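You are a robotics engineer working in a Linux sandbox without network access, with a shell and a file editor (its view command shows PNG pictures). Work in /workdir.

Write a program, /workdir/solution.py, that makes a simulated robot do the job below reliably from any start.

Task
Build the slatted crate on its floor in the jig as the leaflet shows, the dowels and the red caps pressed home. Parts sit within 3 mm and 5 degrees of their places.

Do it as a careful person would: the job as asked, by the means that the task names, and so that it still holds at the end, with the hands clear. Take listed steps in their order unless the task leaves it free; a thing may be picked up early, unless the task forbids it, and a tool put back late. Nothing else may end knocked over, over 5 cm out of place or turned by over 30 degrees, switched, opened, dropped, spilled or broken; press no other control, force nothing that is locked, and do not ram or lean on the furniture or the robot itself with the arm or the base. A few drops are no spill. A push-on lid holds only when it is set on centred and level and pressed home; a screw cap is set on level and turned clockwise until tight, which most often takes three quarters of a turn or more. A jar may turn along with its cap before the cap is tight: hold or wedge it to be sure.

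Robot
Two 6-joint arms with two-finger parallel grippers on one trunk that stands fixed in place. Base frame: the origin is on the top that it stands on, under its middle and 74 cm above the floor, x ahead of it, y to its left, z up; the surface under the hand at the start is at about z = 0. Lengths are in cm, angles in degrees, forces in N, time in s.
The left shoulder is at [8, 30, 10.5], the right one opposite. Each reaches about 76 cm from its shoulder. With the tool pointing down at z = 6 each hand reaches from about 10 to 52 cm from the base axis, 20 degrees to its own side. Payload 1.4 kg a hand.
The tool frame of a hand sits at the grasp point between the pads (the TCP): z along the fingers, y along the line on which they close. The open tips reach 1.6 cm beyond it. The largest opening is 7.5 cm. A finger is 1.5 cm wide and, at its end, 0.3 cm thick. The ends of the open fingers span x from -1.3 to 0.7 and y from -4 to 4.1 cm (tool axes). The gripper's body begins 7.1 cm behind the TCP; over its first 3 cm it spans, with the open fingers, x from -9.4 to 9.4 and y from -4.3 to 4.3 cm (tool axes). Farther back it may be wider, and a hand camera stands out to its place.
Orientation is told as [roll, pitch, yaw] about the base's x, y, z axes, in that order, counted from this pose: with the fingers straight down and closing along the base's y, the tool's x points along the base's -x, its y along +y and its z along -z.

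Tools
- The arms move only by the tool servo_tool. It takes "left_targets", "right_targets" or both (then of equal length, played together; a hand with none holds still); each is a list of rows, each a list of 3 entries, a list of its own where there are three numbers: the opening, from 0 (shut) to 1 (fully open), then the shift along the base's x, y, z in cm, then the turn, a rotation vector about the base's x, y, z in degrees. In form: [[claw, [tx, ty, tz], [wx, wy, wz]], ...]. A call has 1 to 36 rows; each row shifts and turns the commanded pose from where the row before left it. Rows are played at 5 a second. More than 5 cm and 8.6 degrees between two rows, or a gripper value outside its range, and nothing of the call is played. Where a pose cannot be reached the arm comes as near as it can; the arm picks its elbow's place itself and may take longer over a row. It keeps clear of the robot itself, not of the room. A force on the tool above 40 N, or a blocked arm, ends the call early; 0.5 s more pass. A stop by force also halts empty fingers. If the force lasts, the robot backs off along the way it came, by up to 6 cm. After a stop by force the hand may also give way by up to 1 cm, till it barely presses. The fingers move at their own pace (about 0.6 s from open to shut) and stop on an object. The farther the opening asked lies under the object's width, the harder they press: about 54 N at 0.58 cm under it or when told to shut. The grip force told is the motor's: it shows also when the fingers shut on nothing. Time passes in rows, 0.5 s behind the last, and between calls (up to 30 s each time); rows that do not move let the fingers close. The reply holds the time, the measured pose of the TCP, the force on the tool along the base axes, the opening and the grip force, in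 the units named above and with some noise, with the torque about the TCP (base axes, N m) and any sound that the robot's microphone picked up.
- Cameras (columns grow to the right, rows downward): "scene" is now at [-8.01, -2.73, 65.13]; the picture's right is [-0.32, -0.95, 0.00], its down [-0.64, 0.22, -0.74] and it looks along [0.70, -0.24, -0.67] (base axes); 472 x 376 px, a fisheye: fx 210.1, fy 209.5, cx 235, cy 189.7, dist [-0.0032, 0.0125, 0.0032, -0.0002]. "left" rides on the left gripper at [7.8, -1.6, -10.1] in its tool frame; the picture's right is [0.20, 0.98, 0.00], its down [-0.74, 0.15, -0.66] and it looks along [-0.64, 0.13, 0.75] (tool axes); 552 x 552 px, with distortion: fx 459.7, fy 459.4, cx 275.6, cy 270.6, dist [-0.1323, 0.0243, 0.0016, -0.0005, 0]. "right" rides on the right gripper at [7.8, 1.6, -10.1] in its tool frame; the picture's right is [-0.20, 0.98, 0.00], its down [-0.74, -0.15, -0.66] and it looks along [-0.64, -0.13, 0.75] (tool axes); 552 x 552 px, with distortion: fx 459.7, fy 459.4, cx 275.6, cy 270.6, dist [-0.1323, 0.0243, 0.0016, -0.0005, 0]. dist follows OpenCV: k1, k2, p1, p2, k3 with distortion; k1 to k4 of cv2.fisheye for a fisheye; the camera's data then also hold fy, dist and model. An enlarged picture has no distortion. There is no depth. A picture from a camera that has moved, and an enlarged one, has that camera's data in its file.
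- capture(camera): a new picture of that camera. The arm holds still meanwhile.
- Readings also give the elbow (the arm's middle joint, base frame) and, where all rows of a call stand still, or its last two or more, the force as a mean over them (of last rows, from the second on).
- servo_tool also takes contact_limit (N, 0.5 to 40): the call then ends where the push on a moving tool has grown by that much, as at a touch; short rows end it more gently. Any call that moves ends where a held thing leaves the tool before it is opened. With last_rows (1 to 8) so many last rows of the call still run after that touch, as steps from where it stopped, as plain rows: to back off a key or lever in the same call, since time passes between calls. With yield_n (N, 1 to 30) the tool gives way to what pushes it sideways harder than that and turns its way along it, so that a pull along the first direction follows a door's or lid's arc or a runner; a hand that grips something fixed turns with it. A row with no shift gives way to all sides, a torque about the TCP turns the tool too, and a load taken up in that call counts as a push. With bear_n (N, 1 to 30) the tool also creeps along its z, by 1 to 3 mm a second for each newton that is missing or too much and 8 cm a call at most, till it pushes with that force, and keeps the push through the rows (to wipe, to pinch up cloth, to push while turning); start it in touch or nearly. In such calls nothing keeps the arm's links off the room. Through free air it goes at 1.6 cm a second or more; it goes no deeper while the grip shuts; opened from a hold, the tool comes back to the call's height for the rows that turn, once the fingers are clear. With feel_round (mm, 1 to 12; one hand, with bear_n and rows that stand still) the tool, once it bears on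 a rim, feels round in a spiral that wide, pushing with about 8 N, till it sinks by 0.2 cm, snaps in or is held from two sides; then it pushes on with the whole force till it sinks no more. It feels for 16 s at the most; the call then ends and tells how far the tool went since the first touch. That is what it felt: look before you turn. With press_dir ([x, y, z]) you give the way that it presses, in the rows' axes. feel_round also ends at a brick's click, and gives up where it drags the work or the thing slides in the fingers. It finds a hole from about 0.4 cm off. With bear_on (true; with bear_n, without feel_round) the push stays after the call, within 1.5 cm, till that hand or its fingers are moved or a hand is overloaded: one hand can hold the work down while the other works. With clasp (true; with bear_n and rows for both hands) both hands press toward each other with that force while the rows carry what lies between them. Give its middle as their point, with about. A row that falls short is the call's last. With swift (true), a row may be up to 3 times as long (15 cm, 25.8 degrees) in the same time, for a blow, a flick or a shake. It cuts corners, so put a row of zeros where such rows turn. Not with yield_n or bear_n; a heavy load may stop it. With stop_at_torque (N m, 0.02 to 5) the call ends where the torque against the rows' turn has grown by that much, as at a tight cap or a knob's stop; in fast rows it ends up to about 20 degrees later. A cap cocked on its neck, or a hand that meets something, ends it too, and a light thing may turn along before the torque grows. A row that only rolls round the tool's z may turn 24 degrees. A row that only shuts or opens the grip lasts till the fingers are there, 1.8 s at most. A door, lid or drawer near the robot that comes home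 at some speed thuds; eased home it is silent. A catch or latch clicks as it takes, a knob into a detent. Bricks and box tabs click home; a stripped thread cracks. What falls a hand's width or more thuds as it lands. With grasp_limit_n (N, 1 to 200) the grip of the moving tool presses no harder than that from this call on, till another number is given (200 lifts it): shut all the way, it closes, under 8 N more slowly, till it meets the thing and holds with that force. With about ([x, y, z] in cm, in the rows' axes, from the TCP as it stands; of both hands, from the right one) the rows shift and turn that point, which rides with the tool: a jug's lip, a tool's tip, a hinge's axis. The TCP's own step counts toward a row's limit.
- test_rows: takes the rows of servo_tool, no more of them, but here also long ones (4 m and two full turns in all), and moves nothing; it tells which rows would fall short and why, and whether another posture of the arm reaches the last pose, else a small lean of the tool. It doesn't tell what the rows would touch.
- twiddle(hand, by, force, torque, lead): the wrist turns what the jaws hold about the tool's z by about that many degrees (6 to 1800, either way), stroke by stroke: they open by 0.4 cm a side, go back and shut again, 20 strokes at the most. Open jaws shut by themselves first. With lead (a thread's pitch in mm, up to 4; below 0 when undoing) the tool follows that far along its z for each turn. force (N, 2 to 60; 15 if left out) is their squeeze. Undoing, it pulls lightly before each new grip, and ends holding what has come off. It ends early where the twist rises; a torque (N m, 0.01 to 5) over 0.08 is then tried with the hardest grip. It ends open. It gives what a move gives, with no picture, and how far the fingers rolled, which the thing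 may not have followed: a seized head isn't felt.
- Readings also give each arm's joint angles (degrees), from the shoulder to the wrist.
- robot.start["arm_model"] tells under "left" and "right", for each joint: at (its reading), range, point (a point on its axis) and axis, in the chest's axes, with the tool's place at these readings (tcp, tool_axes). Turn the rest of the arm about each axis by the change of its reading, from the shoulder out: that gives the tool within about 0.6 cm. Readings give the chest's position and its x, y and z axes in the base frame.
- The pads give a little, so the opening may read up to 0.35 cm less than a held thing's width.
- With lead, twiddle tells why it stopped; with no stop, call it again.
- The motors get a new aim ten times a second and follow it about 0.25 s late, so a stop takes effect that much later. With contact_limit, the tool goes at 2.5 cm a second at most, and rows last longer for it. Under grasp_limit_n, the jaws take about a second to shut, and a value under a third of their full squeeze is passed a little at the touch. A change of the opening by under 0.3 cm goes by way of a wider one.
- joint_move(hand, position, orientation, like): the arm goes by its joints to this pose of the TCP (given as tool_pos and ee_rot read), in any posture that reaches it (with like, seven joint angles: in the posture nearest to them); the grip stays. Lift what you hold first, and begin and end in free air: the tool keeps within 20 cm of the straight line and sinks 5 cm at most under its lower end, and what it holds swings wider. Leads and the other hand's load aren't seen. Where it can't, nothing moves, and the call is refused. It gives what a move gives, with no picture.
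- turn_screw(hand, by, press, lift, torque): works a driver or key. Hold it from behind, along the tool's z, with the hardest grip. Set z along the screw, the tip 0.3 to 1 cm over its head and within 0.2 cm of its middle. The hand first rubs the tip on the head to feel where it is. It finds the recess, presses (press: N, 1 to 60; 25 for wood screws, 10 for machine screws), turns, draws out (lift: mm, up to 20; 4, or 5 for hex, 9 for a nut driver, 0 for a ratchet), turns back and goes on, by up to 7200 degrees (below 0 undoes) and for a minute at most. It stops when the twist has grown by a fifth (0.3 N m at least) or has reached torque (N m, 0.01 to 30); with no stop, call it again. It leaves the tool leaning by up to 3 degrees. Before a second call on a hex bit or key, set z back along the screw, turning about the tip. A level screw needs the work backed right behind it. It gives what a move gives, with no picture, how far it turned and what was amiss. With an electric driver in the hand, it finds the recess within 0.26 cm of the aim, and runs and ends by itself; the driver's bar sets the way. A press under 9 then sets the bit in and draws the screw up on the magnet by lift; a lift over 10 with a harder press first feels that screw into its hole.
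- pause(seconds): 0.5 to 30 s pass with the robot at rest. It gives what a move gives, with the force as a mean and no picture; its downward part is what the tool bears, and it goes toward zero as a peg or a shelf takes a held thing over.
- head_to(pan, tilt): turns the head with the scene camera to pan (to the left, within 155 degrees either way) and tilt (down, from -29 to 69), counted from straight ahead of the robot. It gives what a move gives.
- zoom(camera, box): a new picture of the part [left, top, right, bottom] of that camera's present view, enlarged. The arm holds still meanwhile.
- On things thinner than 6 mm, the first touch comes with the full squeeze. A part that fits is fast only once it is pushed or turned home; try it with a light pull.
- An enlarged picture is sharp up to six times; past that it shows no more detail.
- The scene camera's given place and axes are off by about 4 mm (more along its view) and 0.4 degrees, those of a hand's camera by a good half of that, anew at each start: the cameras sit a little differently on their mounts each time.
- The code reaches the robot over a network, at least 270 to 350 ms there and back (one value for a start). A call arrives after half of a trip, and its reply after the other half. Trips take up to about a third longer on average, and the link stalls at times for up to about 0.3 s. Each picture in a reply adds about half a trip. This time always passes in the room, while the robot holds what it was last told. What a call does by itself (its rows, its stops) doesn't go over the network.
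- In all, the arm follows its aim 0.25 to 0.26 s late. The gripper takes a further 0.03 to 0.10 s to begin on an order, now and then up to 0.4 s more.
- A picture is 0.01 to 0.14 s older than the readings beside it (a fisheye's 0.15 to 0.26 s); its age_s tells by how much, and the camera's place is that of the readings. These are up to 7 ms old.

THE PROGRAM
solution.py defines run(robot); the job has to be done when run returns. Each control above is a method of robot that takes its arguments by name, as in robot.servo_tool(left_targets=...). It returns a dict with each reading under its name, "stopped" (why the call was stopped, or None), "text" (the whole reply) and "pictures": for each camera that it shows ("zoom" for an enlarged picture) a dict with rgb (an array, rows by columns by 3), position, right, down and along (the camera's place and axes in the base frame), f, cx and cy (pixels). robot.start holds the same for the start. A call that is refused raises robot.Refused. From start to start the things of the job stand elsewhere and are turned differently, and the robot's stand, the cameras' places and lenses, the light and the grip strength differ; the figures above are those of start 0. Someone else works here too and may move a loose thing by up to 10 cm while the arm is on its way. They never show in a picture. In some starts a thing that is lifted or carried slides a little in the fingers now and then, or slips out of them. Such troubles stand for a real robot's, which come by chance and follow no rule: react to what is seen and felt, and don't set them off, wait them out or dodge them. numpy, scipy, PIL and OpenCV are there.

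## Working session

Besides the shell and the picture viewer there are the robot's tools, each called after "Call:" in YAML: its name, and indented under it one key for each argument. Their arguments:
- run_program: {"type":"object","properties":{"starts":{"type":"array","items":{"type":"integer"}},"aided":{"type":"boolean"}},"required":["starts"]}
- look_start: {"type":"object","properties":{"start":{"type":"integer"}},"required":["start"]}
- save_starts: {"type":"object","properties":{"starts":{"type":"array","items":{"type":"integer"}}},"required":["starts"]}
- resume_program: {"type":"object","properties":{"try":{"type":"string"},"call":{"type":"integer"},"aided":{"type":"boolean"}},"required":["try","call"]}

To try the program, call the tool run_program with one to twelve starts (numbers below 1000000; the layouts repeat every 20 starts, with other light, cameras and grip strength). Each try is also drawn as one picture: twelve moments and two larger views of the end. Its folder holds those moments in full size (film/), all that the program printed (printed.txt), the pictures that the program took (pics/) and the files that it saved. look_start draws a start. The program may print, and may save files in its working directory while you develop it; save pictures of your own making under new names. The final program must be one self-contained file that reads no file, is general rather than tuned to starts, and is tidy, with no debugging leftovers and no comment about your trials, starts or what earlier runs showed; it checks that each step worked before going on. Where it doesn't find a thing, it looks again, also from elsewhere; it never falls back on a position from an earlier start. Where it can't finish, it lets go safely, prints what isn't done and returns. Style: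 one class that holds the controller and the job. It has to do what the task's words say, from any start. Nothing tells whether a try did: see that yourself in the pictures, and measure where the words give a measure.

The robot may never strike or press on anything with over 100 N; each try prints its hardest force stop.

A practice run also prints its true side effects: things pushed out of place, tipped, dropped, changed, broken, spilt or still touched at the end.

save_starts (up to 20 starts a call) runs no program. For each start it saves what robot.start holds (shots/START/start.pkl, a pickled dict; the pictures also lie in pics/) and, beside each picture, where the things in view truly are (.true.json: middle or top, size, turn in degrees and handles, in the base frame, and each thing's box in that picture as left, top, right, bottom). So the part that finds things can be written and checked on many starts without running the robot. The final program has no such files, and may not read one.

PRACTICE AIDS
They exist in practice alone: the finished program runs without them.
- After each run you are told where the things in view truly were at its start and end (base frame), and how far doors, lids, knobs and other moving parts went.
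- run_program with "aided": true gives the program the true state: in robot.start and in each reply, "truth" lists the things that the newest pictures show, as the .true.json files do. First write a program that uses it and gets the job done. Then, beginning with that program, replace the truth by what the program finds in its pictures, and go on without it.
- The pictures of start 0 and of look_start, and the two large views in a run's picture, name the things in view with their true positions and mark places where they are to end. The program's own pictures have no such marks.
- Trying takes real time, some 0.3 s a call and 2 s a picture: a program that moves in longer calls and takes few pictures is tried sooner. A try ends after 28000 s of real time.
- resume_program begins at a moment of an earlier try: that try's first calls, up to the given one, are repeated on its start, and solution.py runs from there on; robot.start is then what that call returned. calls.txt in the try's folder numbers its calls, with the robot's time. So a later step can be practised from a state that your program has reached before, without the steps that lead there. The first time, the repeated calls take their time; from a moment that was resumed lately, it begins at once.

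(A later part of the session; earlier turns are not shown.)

View /workdir/v/m0.png

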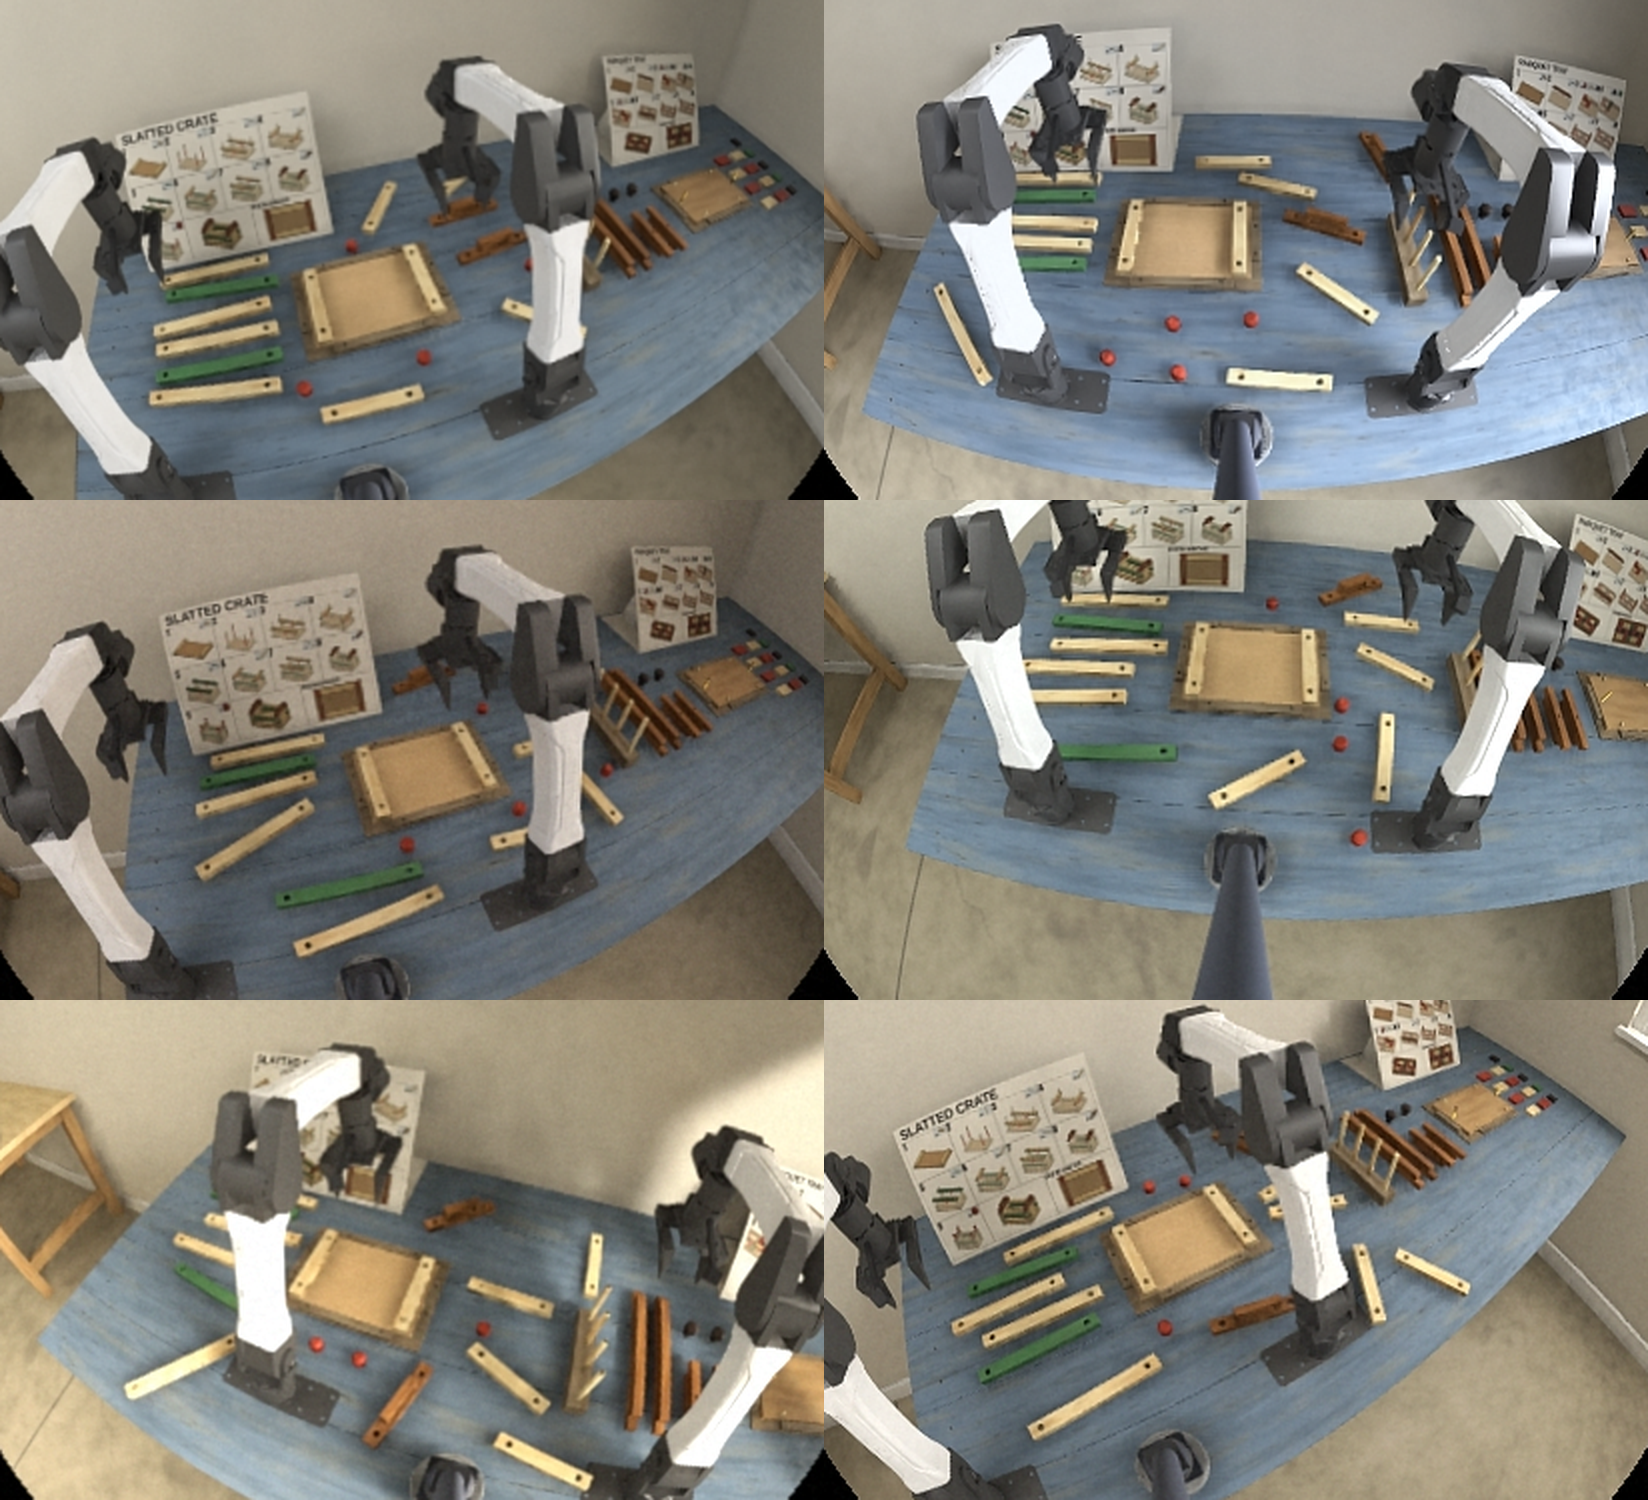

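View /workdir/v/m6.png

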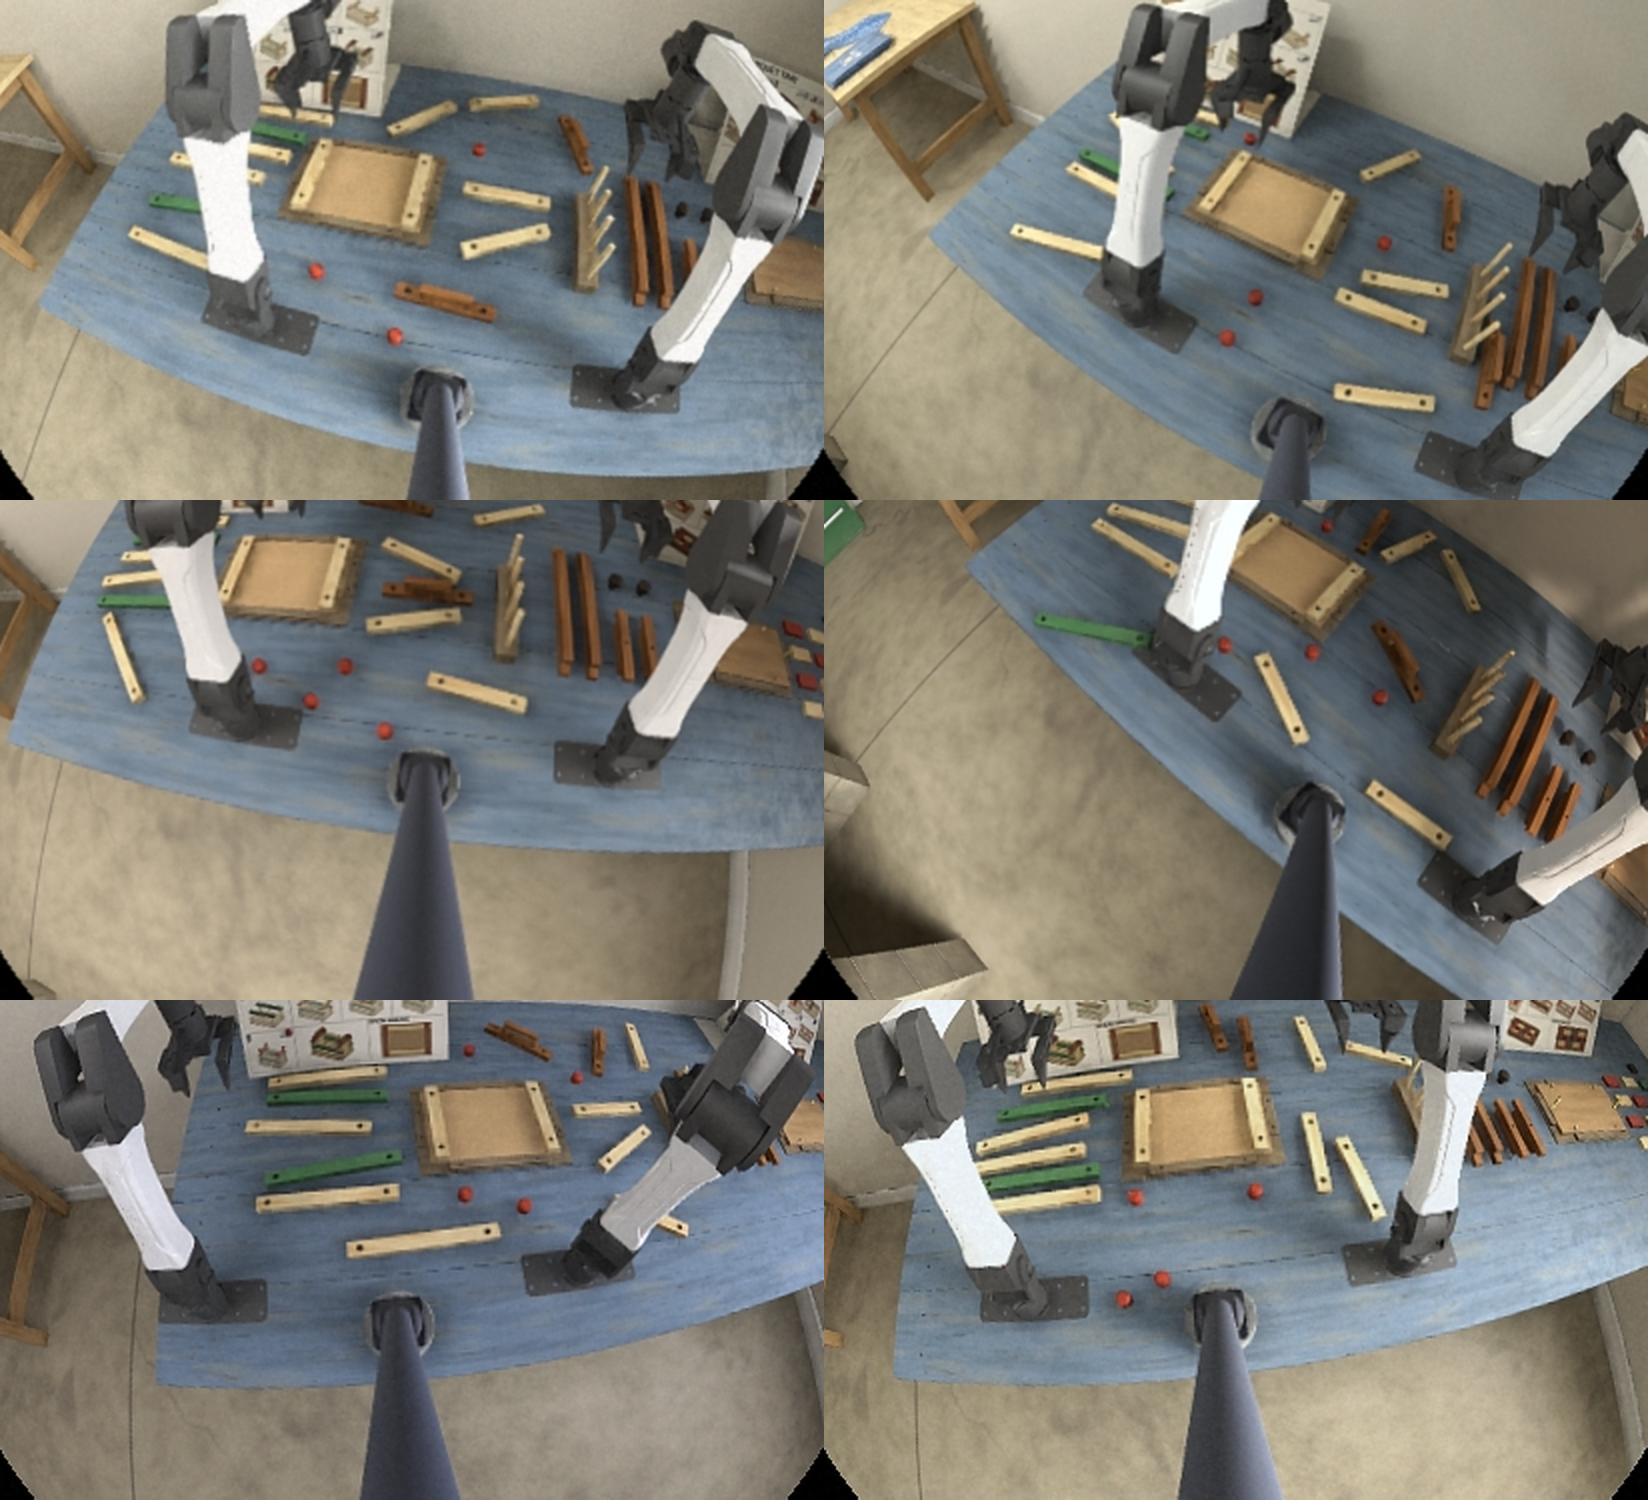

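View /workdir/v/m12.png

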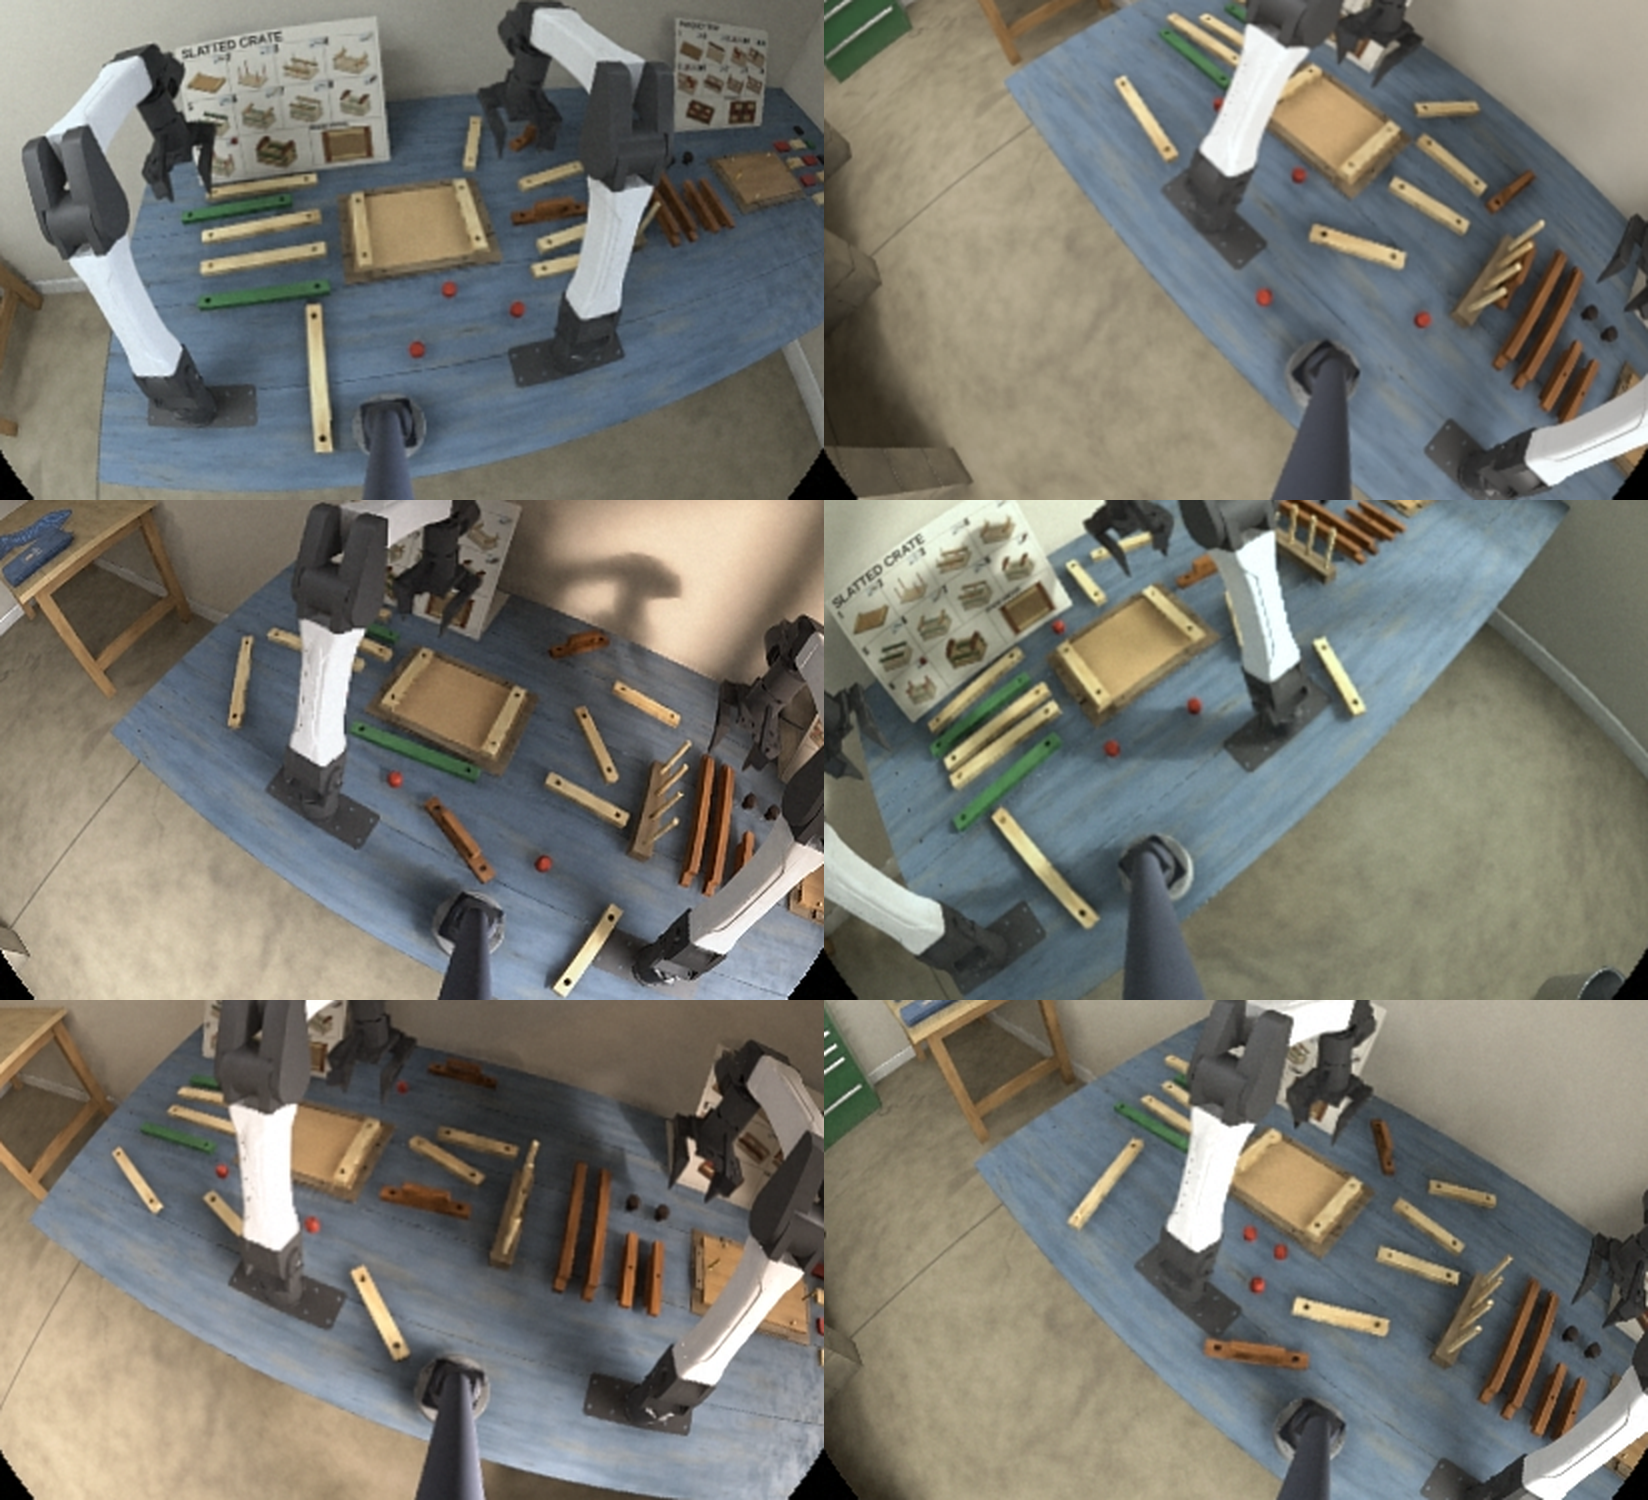

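```bash
cd /workdir; cat > solution.py <<'EOF'
import numpy as np, pickle
def run(robot):
    out={}
    print([k for k in robot.start])
    print(robot.start.get('truth'))
    for n,b in dict(leaf=[80,128,205,228],l1=[85,135,145,185],l2=[135,130,195,180],l3=[90,175,150,225],l4=[140,165,200,215],jig=[170,200,270,280],all=[90,170,300,310]).items():
        r=robot.zoom(camera='scene',box=b)
        p=r['pictures']['zoom']
        print(n,{a:(v.shape if a=='rgb' else v) for a,v in p.items()}, r.get('time_s'))
        print([k for k in r])
    print(r['text'])
    print(r.get('truth'))
    print([m for m in dir(robot) if not m.startswith('_')])
EOF
```

```text
(no output)
```

Call:
run_program:
  starts: [0]
  aided: true

```text
start 0: the program ran to its end; ended at 4 s after 7 calls; force stops 0; side effects: none; picture: runs/003_start0/film.png
truly, at the start (base frame, cm): long drilled slat middle [22.9, 21.3, 0.8], turned 86.0 degrees; long drilled slat middle [38.3, 20.7, 0.8], turned -87.0 degrees; short drilled slat middle [19.4, -37.6, 0.8], turned 43.0 degrees; short drilled slat middle [61.7, -39.6, 0.8], turned -56.0 degrees; green slat middle [27.8, 20.0, 0.8], turned -90.0 degrees; green slat middle [44.9, 18.5, 0.8], turned -95.0 degrees; short drilled slat middle [14.7, -4.3, 0.8], turned 88.0 degrees; short drilled slat middle [57.6, -18.2, 0.8], turned -35.0 degrees; long drilled slat middle [49.8, 20.0, 0.8], turned -90.0 degrees; long drilled slat middle [33.3, 20.0, 0.8], turned -90.0 degrees; crate handle middle [38.6, -36.7, 2.3], turned -85.0 degrees; crate handle middle [49.9, -35.3, 2.3], turned -87.0 degrees; corner dowel middle [23.8, -51.0, 6.8], turned -90.0 degrees; dowel cap middle [20.2, -14.9, 1.1], turned -169.0 degrees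; dowel cap middle [31.6, -41.8, 1.1], turned -142.0 degrees; dowel cap middle [20.3, 5.4, 1.1], turned 32.0 degrees
truly, at the end (base frame, cm): long drilled slat middle [22.9, 21.3, 0.8], turned 86.0 degrees; long drilled slat middle [38.3, 20.7, 0.8], turned -87.0 degrees; short drilled slat middle [19.4, -37.6, 0.8], turned 43.0 degrees; short drilled slat middle [61.7, -39.6, 0.8], turned -56.0 degrees; green slat middle [27.8, 20.0, 0.8], turned -90.0 degrees; green slat middle [44.9, 18.5, 0.8], turned -95.0 degrees; short drilled slat middle [14.7, -4.3, 0.8], turned 88.0 degrees; short drilled slat middle [57.6, -18.2, 0.8], turned -35.0 degrees; long drilled slat middle [49.8, 20.0, 0.8], turned -90.0 degrees; long drilled slat middle [33.3, 20.0, 0.8], turned -90.0 degrees; crate handle middle [38.6, -36.7, 2.3], turned -85.0 degrees; crate handle middle [49.9, -35.3, 2.3], turned -87.0 degrees; corner dowel middle [23.8, -51.0, 6.8], turned -90.0 degrees; dowel cap middle [48.2, -9.5, 1.1], turned -59.0 degrees; dowel cap middle [20.2, -14.9, 1.1], turned -169.0 degrees; dowel cap middle [31.6, -41.8, 1.1], turned -142.0 degrees
28, -0.9465,  0.    ]), 'down': array([-0.6352,  0.2167, -0.7413]), 'along': array([ 0.7016, -0.2393, -0.6712]), 'f': 359.2, 'cx': 341.8, 'cy': 113.8, 'age_s': 0.238, 'rgb': (472, 472, 3)} None
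['stopped', 'text', '1.71 times; it has an f, cx and cy of its own', 'truth', 'pictures']
1.71 times; it has an f, cx and cy of its own
[{'name': 'long drilled slat', 'centre': [22.9, 21.3, 0.8], 'size': [24.0, 2.4, 1.6], 'yaw': 86.0, 'tilt': 0, 'foot_top_z': [0.0, 1.6]}, {'name': 'long drilled slat', 'centre': [38.3, 20.7, 0.8], 'size': [24.0, 2.4, 1.6], 'yaw': -87.0, 'tilt': 0, 'foot_top_z': [0.0, 1.6]}, {'name': 'short drilled slat', 'centre': [19.4, -37.6, 0.8], 'size': [16.0, 2.4, 1.6], 'yaw': 43.0, 'tilt': 0, 'foot_top_z': [0.0, 1.6]}, {'name': 'short drilled slat', 'centre': [61.7, -39.6, 0.8], 'size': [16.0, 2.4, 1.6], 'yaw': -56.0, 'tilt': 0, 'foot_top_z': [0.0, 1.6]}, {'name': 'green slat', 'centre': [27.8, 20.0, 0.8], 'size': [24.0, 2.4, 1.6], 'yaw': -90.0, 'tilt': 0, 'foot_top_z': [0.0, 1.6]}, {'name': 'green slat', 'centre': [44.9, 18.5, 0.8], 'size': [24.0, 2.4, 1.6], 'yaw': -95.0, 'tilt': 0, 'foot_top_z': [0.0, 1.6]}, {'name': 'short drilled slat', 'centre': [14.7, -4.3, 0.8], 'size': [16.0, 2.4, 1.6], 'yaw': 88.0, 'tilt': 0, 'foot_top_z': [0.0, 1.6]}, {'name': 'short drilled slat', 'centre': [57.6, -18.2, 0.8], 'size': [16.0, 2.4, 1.6], 'yaw': -35.0, 'tilt': 0, 'foot_top_z': [0.0, 1.6]}, {'name': 'long drilled slat', 'centre': [49.8, 20.0, 0.8], 'size': [24.0, 2.4, 1.6], 'yaw': -90.0, 'tilt': 0, 'foot_top_z': [0.0, 1.6]}, {'name': 'long drilled slat', 'centre': [33.3, 20.0, 0.8], 'size': [24.0, 2.4, 1.6], 'yaw': -90.0, 'tilt': 0, 'foot_top_z': [0.0, 1.6]}, {'name': 'crate handle', 'centre': [38.6, -36.7, 2.3], 'size': [16.0, 2.4, 4.6], 'yaw': -85.0, 'tilt': 0, 'foot_top_z': [0.0, 4.6]}, {'name': 'crate handle', 'centre': [49.9, -35.3, 2.3], 'size': [16.0, 2.4, 4.6], 'yaw': -87.0, 'tilt': 0, 'foot_top_z': [0.0, 4.6]}, {'name': 'corner dowel', 'centre': [23.8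, -51.0, 6.8], 'size': [1.0, 1.0, 12.4], 'yaw': -90.0, 'tilt': 0, 'foot_top_z': [0.6, 13.0]}, {'name': 'dowel cap', 'centre': [48.2, -9.5, 1.1], 'size': [2.4, 2.4, 2.1], 'yaw': -59.0, 'tilt': 0, 'foot_top_z': [0.0, 2.1]}, {'name': 'dowel cap', 'centre': [20.2, -14.9, 1.1], 'size': [2.4, 2.4, 2.1], 'yaw': -169.0, 'tilt': 0, 'foot_top_z': [0.0, 2.1]}, {'name': 'dowel cap', 'centre': [31.6, -41.8, 1.1], 'size': [2.4, 2.4, 2.1], 'yaw': -142.0, 'tilt': 0, 'foot_top_z': [0.0, 2.1]}]
['Refused', 'start']
```

```bash
cd /workdir; ls -R runs/003_start0; cat runs/003_start0/calls.txt; python3 -c "
from PIL import Image
import glob
fs=sorted(glob.glob('runs/003_start0/pics/*zoom*.png'))
W=Image.new('RGB',(472*3,472*2))
for j,f in enumerate(fs[:6]): W.paste(Image.open(f),((j%3)*472,(j//3)*472))
W.save('v/a.png')
"
```

```text
runs/003_start0:
calls.txt
film
film.png
pics
printed.txt
solution.py

runs/003_start0/film:
00_0s.png
01_0s.png
02_0s.png
03_0s.png
04_0s.png
05_0s.png
06_4s.png
07_4s.png
08_4s.png
09_4s.png
10_4s.png
11_4s.png

runs/003_start0/pics:
000_left.json
000_left.png
000_right.json
000_right.png
000_scene.json
000_scene.png
001_zoom.json
001_zoom.png
002_zoom.json
002_zoom.png
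003_zoom.json
003_zoom.png
004_zoom.json
004_zoom.png
005_zoom.json
005_zoom.png
006_zoom.json
006_zoom.png
007_zoom.json
007_zoom.png
1 0.2 s zoom
2 0.8 s zoom
3 1.3 s zoom
4 1.8 s zoom
5 2.3 s zoom
6 2.9 s zoom
7 3.4 s zoom
```

View /workdir/v/a.png

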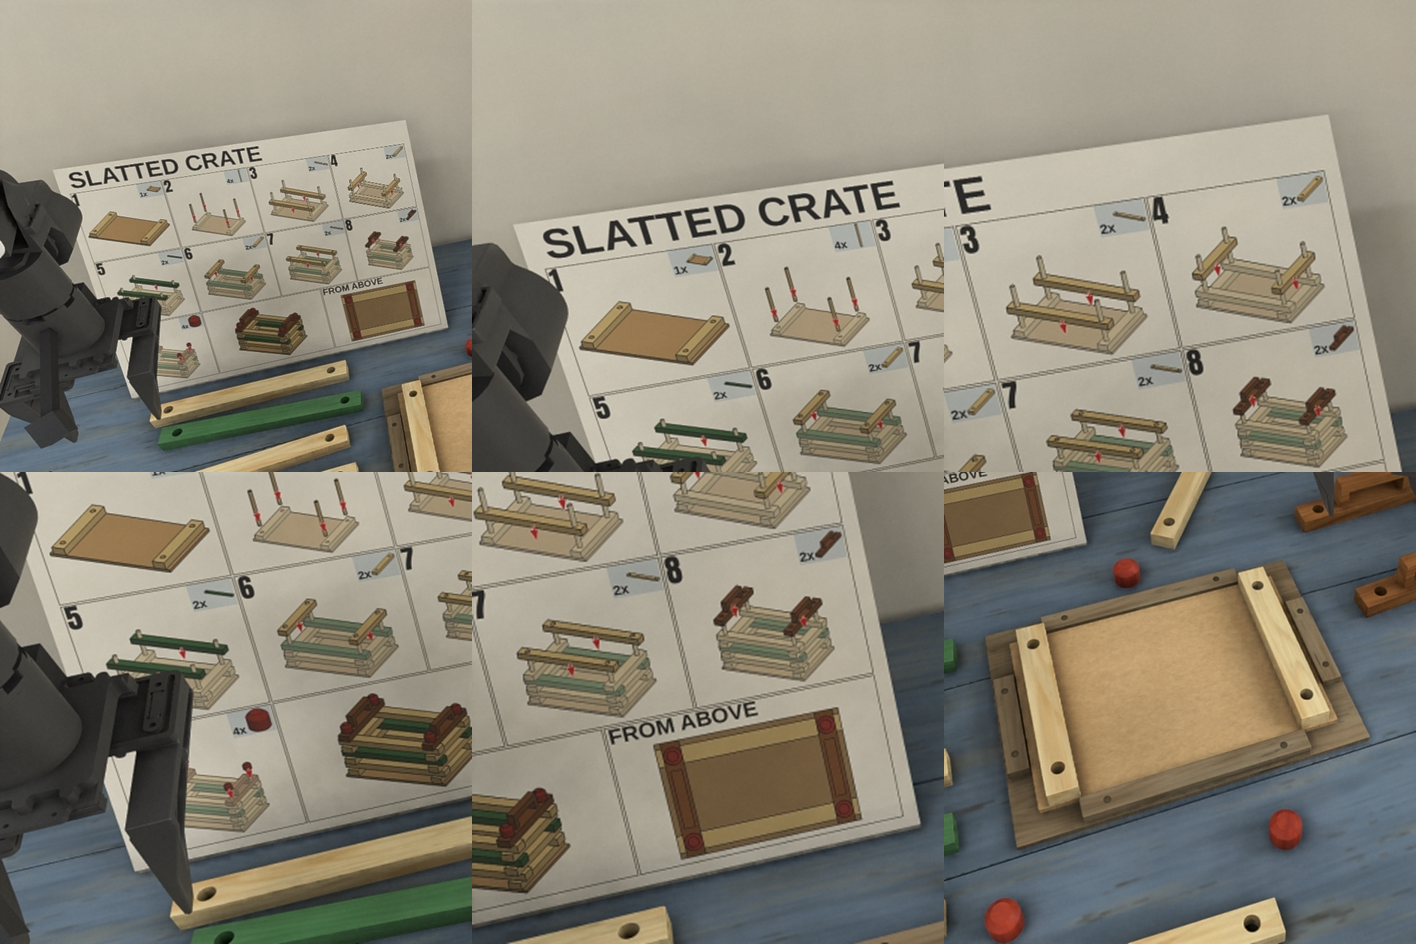

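View /workdir/runs/003_start0/film.png

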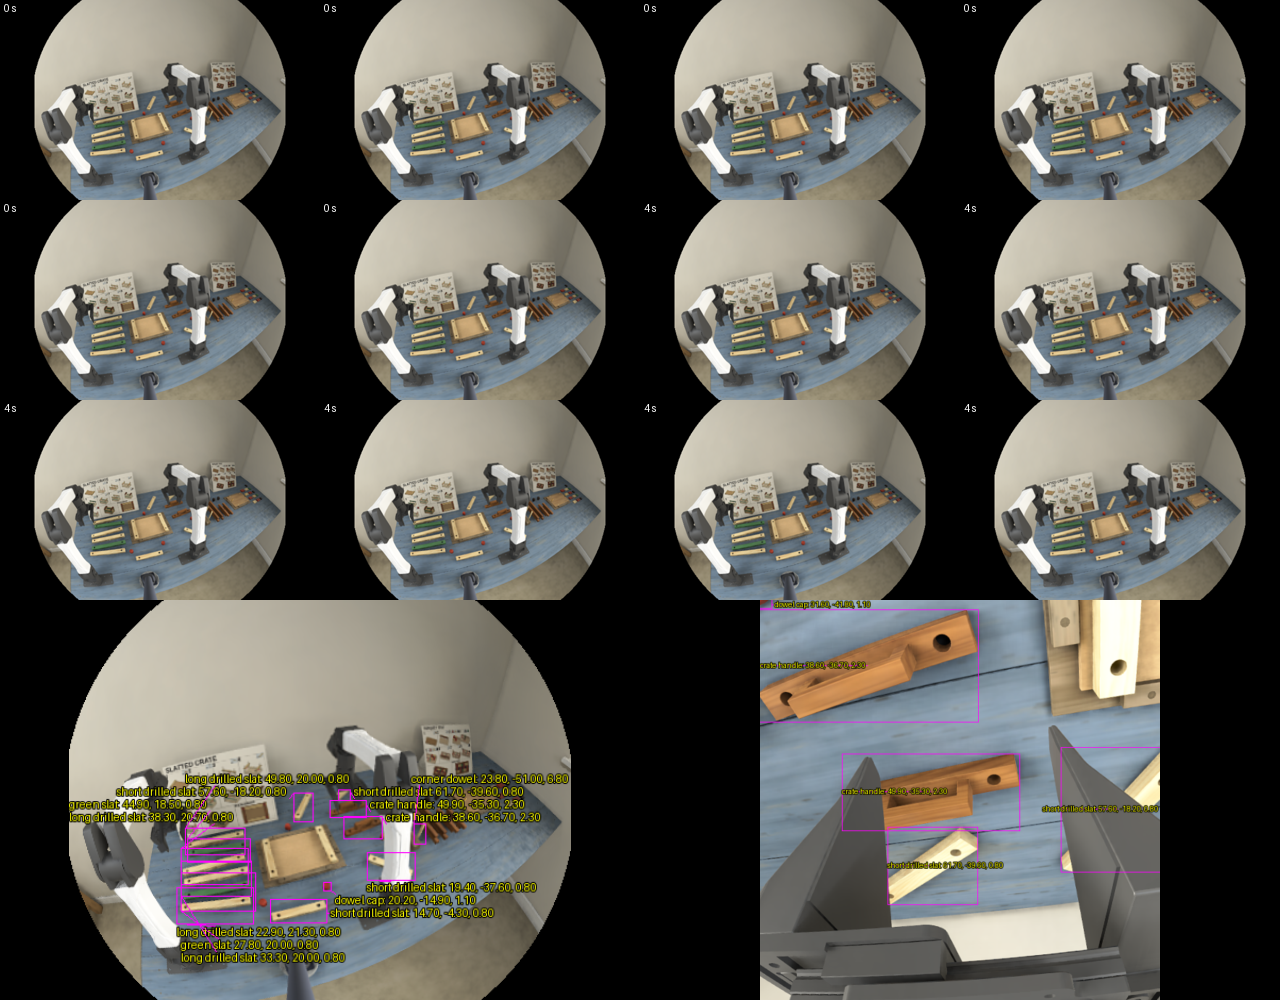

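```bash
cd /workdir; head -c 1500 runs/003_start0/printed.txt; echo; cat runs/003_start0/pics/006_zoom.json; echo; cat runs/003_start0/pics/002_zoom.json; echo; python3 -c "
from PIL import Image
print(Image.open('runs/003_start0/film/00_0s.png').size, Image.open('runs/003_start0/film.png').size)"; pip list 2>/dev/null | head -50
```

```text
['stopped', 'text', 'time_s', 'left_tool_pos', 'left_ee_rot', 'left_wrist_force', 'left_ft_torque', 'left_finger_gap', 'left_gripper_force', 'left_joint angles', 'left_elbow', 'right_tool_pos', 'right_ee_rot', 'right_wrist_force', 'right_ft_torque', 'right_finger_gap', 'right_gripper_force', 'right_joint angles', 'right_elbow', 'chest position', 'chest axes', 'head pan, tilt', 'truth', 'pictures', 'arm_model']
[{'name': 'long drilled slat', 'centre': [22.9, 21.3, 0.8], 'size': [24.0, 2.4, 1.6], 'yaw': 86.0, 'tilt': 0, 'foot_top_z': [0.0, 1.6]}, {'name': 'long drilled slat', 'centre': [38.3, 20.7, 0.8], 'size': [24.0, 2.4, 1.6], 'yaw': -87.0, 'tilt': 0, 'foot_top_z': [0.0, 1.6]}, {'name': 'short drilled slat', 'centre': [19.4, -37.6, 0.8], 'size': [16.0, 2.4, 1.6], 'yaw': 43.0, 'tilt': 0, 'foot_top_z': [0.0, 1.6]}, {'name': 'short drilled slat', 'centre': [61.7, -39.6, 0.8], 'size': [16.0, 2.4, 1.6], 'yaw': -56.0, 'tilt': 0, 'foot_top_z': [0.0, 1.6]}, {'name': 'green slat', 'centre': [27.8, 20.0, 0.8], 'size': [24.0, 2.4, 1.6], 'yaw': -90.0, 'tilt': 0, 'foot_top_z': [0.0, 1.6]}, {'name': 'green slat', 'centre': [44.9, 18.5, 0.8], 'size': [24.0, 2.4, 1.6], 'yaw': -95.0, 'tilt': 0, 'foot_top_z': [0.0, 1.6]}, {'name': 'short drilled slat', 'centre': [14.7, -4.3, 0.8], 'size': [16.0, 2.4, 1.6], 'yaw': 88.0, 'tilt': 0, 'foot_top_z': [0.0, 1.6]}, {'name': 'short drilled slat', 'centre': [57.6, -18.2, 0.8], 'size': [16.0, 2.4, 1.6], 'yaw':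 -35.0, 'tilt': 0, 'foot_top_z': [0.0, 1.6]},
{"position": [-8.01, -2.73, 65.13], "right": [-0.3228, -0.9465, 0.0], "down": [-0.6352, 0.2167, -0.7413], "along": [0.7016, -0.2393, -0.6712], "f": 905.0, "cx": 309.2, "cy": -2.1, "age_s": 0.244}
{"position": [-8.01, -2.73, 65.13], "right": [-0.3228, -0.9465, 0.0], "down": [-0.6352, 0.2167, -0.7413], "along": [0.7016, -0.2393, -0.6712], "f": 1092.7, "cx": 971.1, "cy": 426.6, "age_s": 0.244}
(640, 400) (1280, 1000)
```

```bash
cd /workdir
cat > solution.py <<'EOF'
import numpy as np, pickle, time
def run(robot):
    t=time.time()
    def show(n,r):
        nonlocal t
        print('==',n,round(time.time()-t,2),list(r.get('pictures',{})), type(r), type(r.get('pictures')))
        print(r['text'])
        t=time.time()
    show('servo',robot.servo_tool(right_targets=[[1,[-1,1,1],[0,0,0]]]*5))
    show('servo',robot.servo_tool(right_targets=[[1,[0,0,0],[0,0,0]]]*5))
    show('servo36',robot.servo_tool(right_targets=[[1,[0,0.3,0],[0,0,0]]]*36))
    show('both',robot.servo_tool(right_targets=[[1,[0,0,0],[0,0,0]]]*2,left_targets=[[1,[-1,0,0],[0,0,0]]]*2))
    show('pause',robot.pause(seconds=1))
    show('pause',robot.pause(seconds=10))
    show('test',robot.test_rows(right_targets=[[1,[30,0,0],[0,0,0]]]))
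    show('test',robot.test_rows(right_targets=[[1,[0,0,20],[0,0,0]]]))
    show('capture',robot.capture(camera='right'))
    show('zoom',robot.zoom(camera='right',box=[200,100,400,300]))
    show('head',robot.head_to(pan=0,tilt=55))
    show('jm',robot.joint_move(hand='right',position=[30,-20,15],orientation=[0,0,30]))
    show('contact',robot.servo_tool(right_targets=[[0,[0,0,-0.5],[0,0,0]]]*4,contact_limit=5))
    show('bear',robot.servo_tool(right_targets=[[0,[0,0,0],[0,0,0]]]*4,bear_n=5))
    try:
        show('x',robot.servo_tool(right_targets=[[0,[0,0,0],[0,0,0]]]*4,pictures=False))
    except Exception as e: print(type(e),e)
EOF
```

```text
(no output)
```

Call:
run_program:
  starts: [0]

```text
start 0: the program ran to its end; ended at 33 s after 15 calls; force stops 0; side effects: none; picture: runs/004_start0/film.png
truly, at the start (base frame, cm): long drilled slat middle [22.9, 21.3, 0.8], turned 86.0 degrees; long drilled slat middle [38.3, 20.7, 0.8], turned -87.0 degrees; short drilled slat middle [19.4, -37.6, 0.8], turned 43.0 degrees; short drilled slat middle [61.7, -39.6, 0.8], turned -56.0 degrees; green slat middle [27.8, 20.0, 0.8], turned -90.0 degrees; green slat middle [44.9, 18.5, 0.8], turned -95.0 degrees; short drilled slat middle [14.7, -4.3, 0.8], turned 88.0 degrees; short drilled slat middle [57.6, -18.2, 0.8], turned -35.0 degrees; long drilled slat middle [49.8, 20.0, 0.8], turned -90.0 degrees; long drilled slat middle [33.3, 20.0, 0.8], turned -90.0 degrees; crate handle middle [38.6, -36.7, 2.3], turned -85.0 degrees; crate handle middle [49.9, -35.3, 2.3], turned -87.0 degrees; corner dowel middle [23.8, -51.0, 6.8], turned -90.0 degrees; dowel cap middle [20.2, -14.9, 1.1], turned -169.0 degrees; dowel cap middle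 [31.6, -41.8, 1.1], turned -142.0 degrees; dowel cap middle [20.3, 5.4, 1.1], turned 32.0 degrees
truly, at the end (base frame, cm): long drilled slat middle [22.9, 21.3, 0.8], turned 86.0 degrees; long drilled slat middle [38.3, 20.7, 0.8], turned -87.0 degrees; short drilled slat middle [19.4, -37.6, 0.8], turned 43.0 degrees; short drilled slat middle [61.7, -39.6, 0.8], turned -56.0 degrees; green slat middle [27.8, 20.0, 0.8], turned -90.0 degrees; green slat middle [44.9, 18.5, 0.8], turned -95.0 degrees; short drilled slat middle [14.7, -4.3, 0.8], turned 88.0 degrees; short drilled slat middle [57.6, -18.2, 0.8], turned -35.0 degrees; long drilled slat middle [49.8, 20.0, 0.8], turned -90.0 degrees; long drilled slat middle [33.3, 20.0, 0.8], turned -90.0 degrees; crate handle middle [38.6, -36.7, 2.3], turned -85.0 degrees; crate handle middle [49.9, -35.3, 2.3], turned -87.0 degrees; dowel cap middle [20.2, -14.9, 1.1], turned -169.0 degrees; dowel cap middle [31.6, -41.8, 1.1], turned -142.0 degrees; dowel cap middle [20.3, 5.4, 1.1], turned 32.0 degrees; crate floor middle [35.3, -10.0, 1.7], turned -90.0 degrees
6, 29.62, 12.94]
left_ee_rot: [-0.5, 0.0, 0.6]
left_wrist_force: [2.0, 0.1, 0.3]
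left_ft_torque: [0.02, 0.05, -0.02]
left_finger_gap: 7.5
left_gripper_force: 0.1
left_joint angles: [0.3, 20.2, 0.0, 79.7, 80.1, 89.5, 0.8]
left_elbow: [17.1, 29.89, 35.29]
right_tool_pos: [29.73, -20.0, 13.04]
right_ee_rot: [0.4, 0.5, 29.8]
right_wrist_force: [4.5, 2.9, 1.2]
right_ft_torque: [-0.02, 0.07, -0.02]
right_finger_gap: 0.0
right_gripper_force: 37.3
right_joint angles: [23.7, 6.7, 0.0, 96.3, 77.4, 89.7, -6.0]
right_elbow: [10.69, -27.9, 36.69]
right joints allow a turn about the tool's z of: [130.0, -110.0]
chest position: [0.01, -0.02, 10.5]
chest axes: [[1.0, 0.0, 0.0], [0.0, 1.0, 0.0], [0.0, 0.0, 1.0]]
head pan, tilt: [0.0, 55.1]
== bear 1.09 [] <class 'dict'> <class 'dict'>
time_s: 31.4
left_tool_pos: [37.86, 29.62, 12.94]
left_ee_rot: [-0.5, 0.0, 0.6]
left_wrist_force: [1.6, 0.0, 0.1]
left_mean force: [2.1, 0.31, 0.38]
left_ft_torque: [0.02, 0.09, 0.01]
left_finger_gap: 7.5
left_gripper_force: 0.1
left_joint angles: [0.3, 20.2, 0.0, 79.7, 80.1, 89.5, 0.8]
left_elbow: [17.1, 29.89, 35.29]
right_tool_pos: [29.78, -19.97, 12.38]
right_ee_rot: [0.3, 0.3, 29.7]
right_wrist_force: [4.4, 1.7, 1.1]
right_mean force: [3.34, 1.34, 1.19]
right_ft_torque: [0.03, 0.09, -0.02]
right_finger_gap: 0.0
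right_gripper_force: 38.0
right_joint angles: [23.7, 6.7, 0.0, 97.8, 75.8, 89.7, -6.1]
right_elbow: [10.69, -28.0, 36.69]
right joints allow a turn about the tool's z of: [130.0, -110.0]
chest position: [0.01, -0.02, 10.5]
chest axes: [[1.0, 0.0, 0.0], [0.0, 1.0, 0.0], [0.0, 0.0, 1.0]]
head pan, tilt: [0.0, 55.1]
== x 0.73 [] <class 'dict'> <class 'dict'>
time_s: 33.1
left_tool_pos: [37.86, 29.62, 12.94]
left_ee_rot: [-0.5, 0.0, 0.6]
left_wrist_force: [2.6, -0.3, -0.2]
left_mean force: [2.06, -0.05, 0.02]
left_ft_torque: [-0.07, 0.05, 0.03]
left_finger_gap: 7.5
left_gripper_force: 0.1
left_joint angles: [0.3, 20.2, 0.0, 79.7, 80.1, 89.5, 0.8]
left_elbow: [17.1, 29.89, 35.29]
right_tool_pos: [29.8, -19.96, 12.37]
right_ee_rot: [0.3, 0.2, 29.7]
right_wrist_force: [3.0, 1.4, 0.5]
right_mean force: [3.78, 1.69, 1.67]
right_ft_torque: [0.04, 0.07, -0.01]
right_finger_gap: 0.0
right_gripper_force: 37.7
right_joint angles: [23.7, 6.7, 0.0, 97.9, 75.7, 89.7, -6.1]
right_elbow: [10.69, -28.0, 36.69]
right joints allow a turn about the tool's z of: [130.0, -110.0]
chest position: [0.01, -0.02, 10.5]
chest axes: [[1.0, 0.0, 0.0], [0.0, 1.0, 0.0], [0.0, 0.0, 1.0]]
head pan, tilt: [0.0, 55.1]
```

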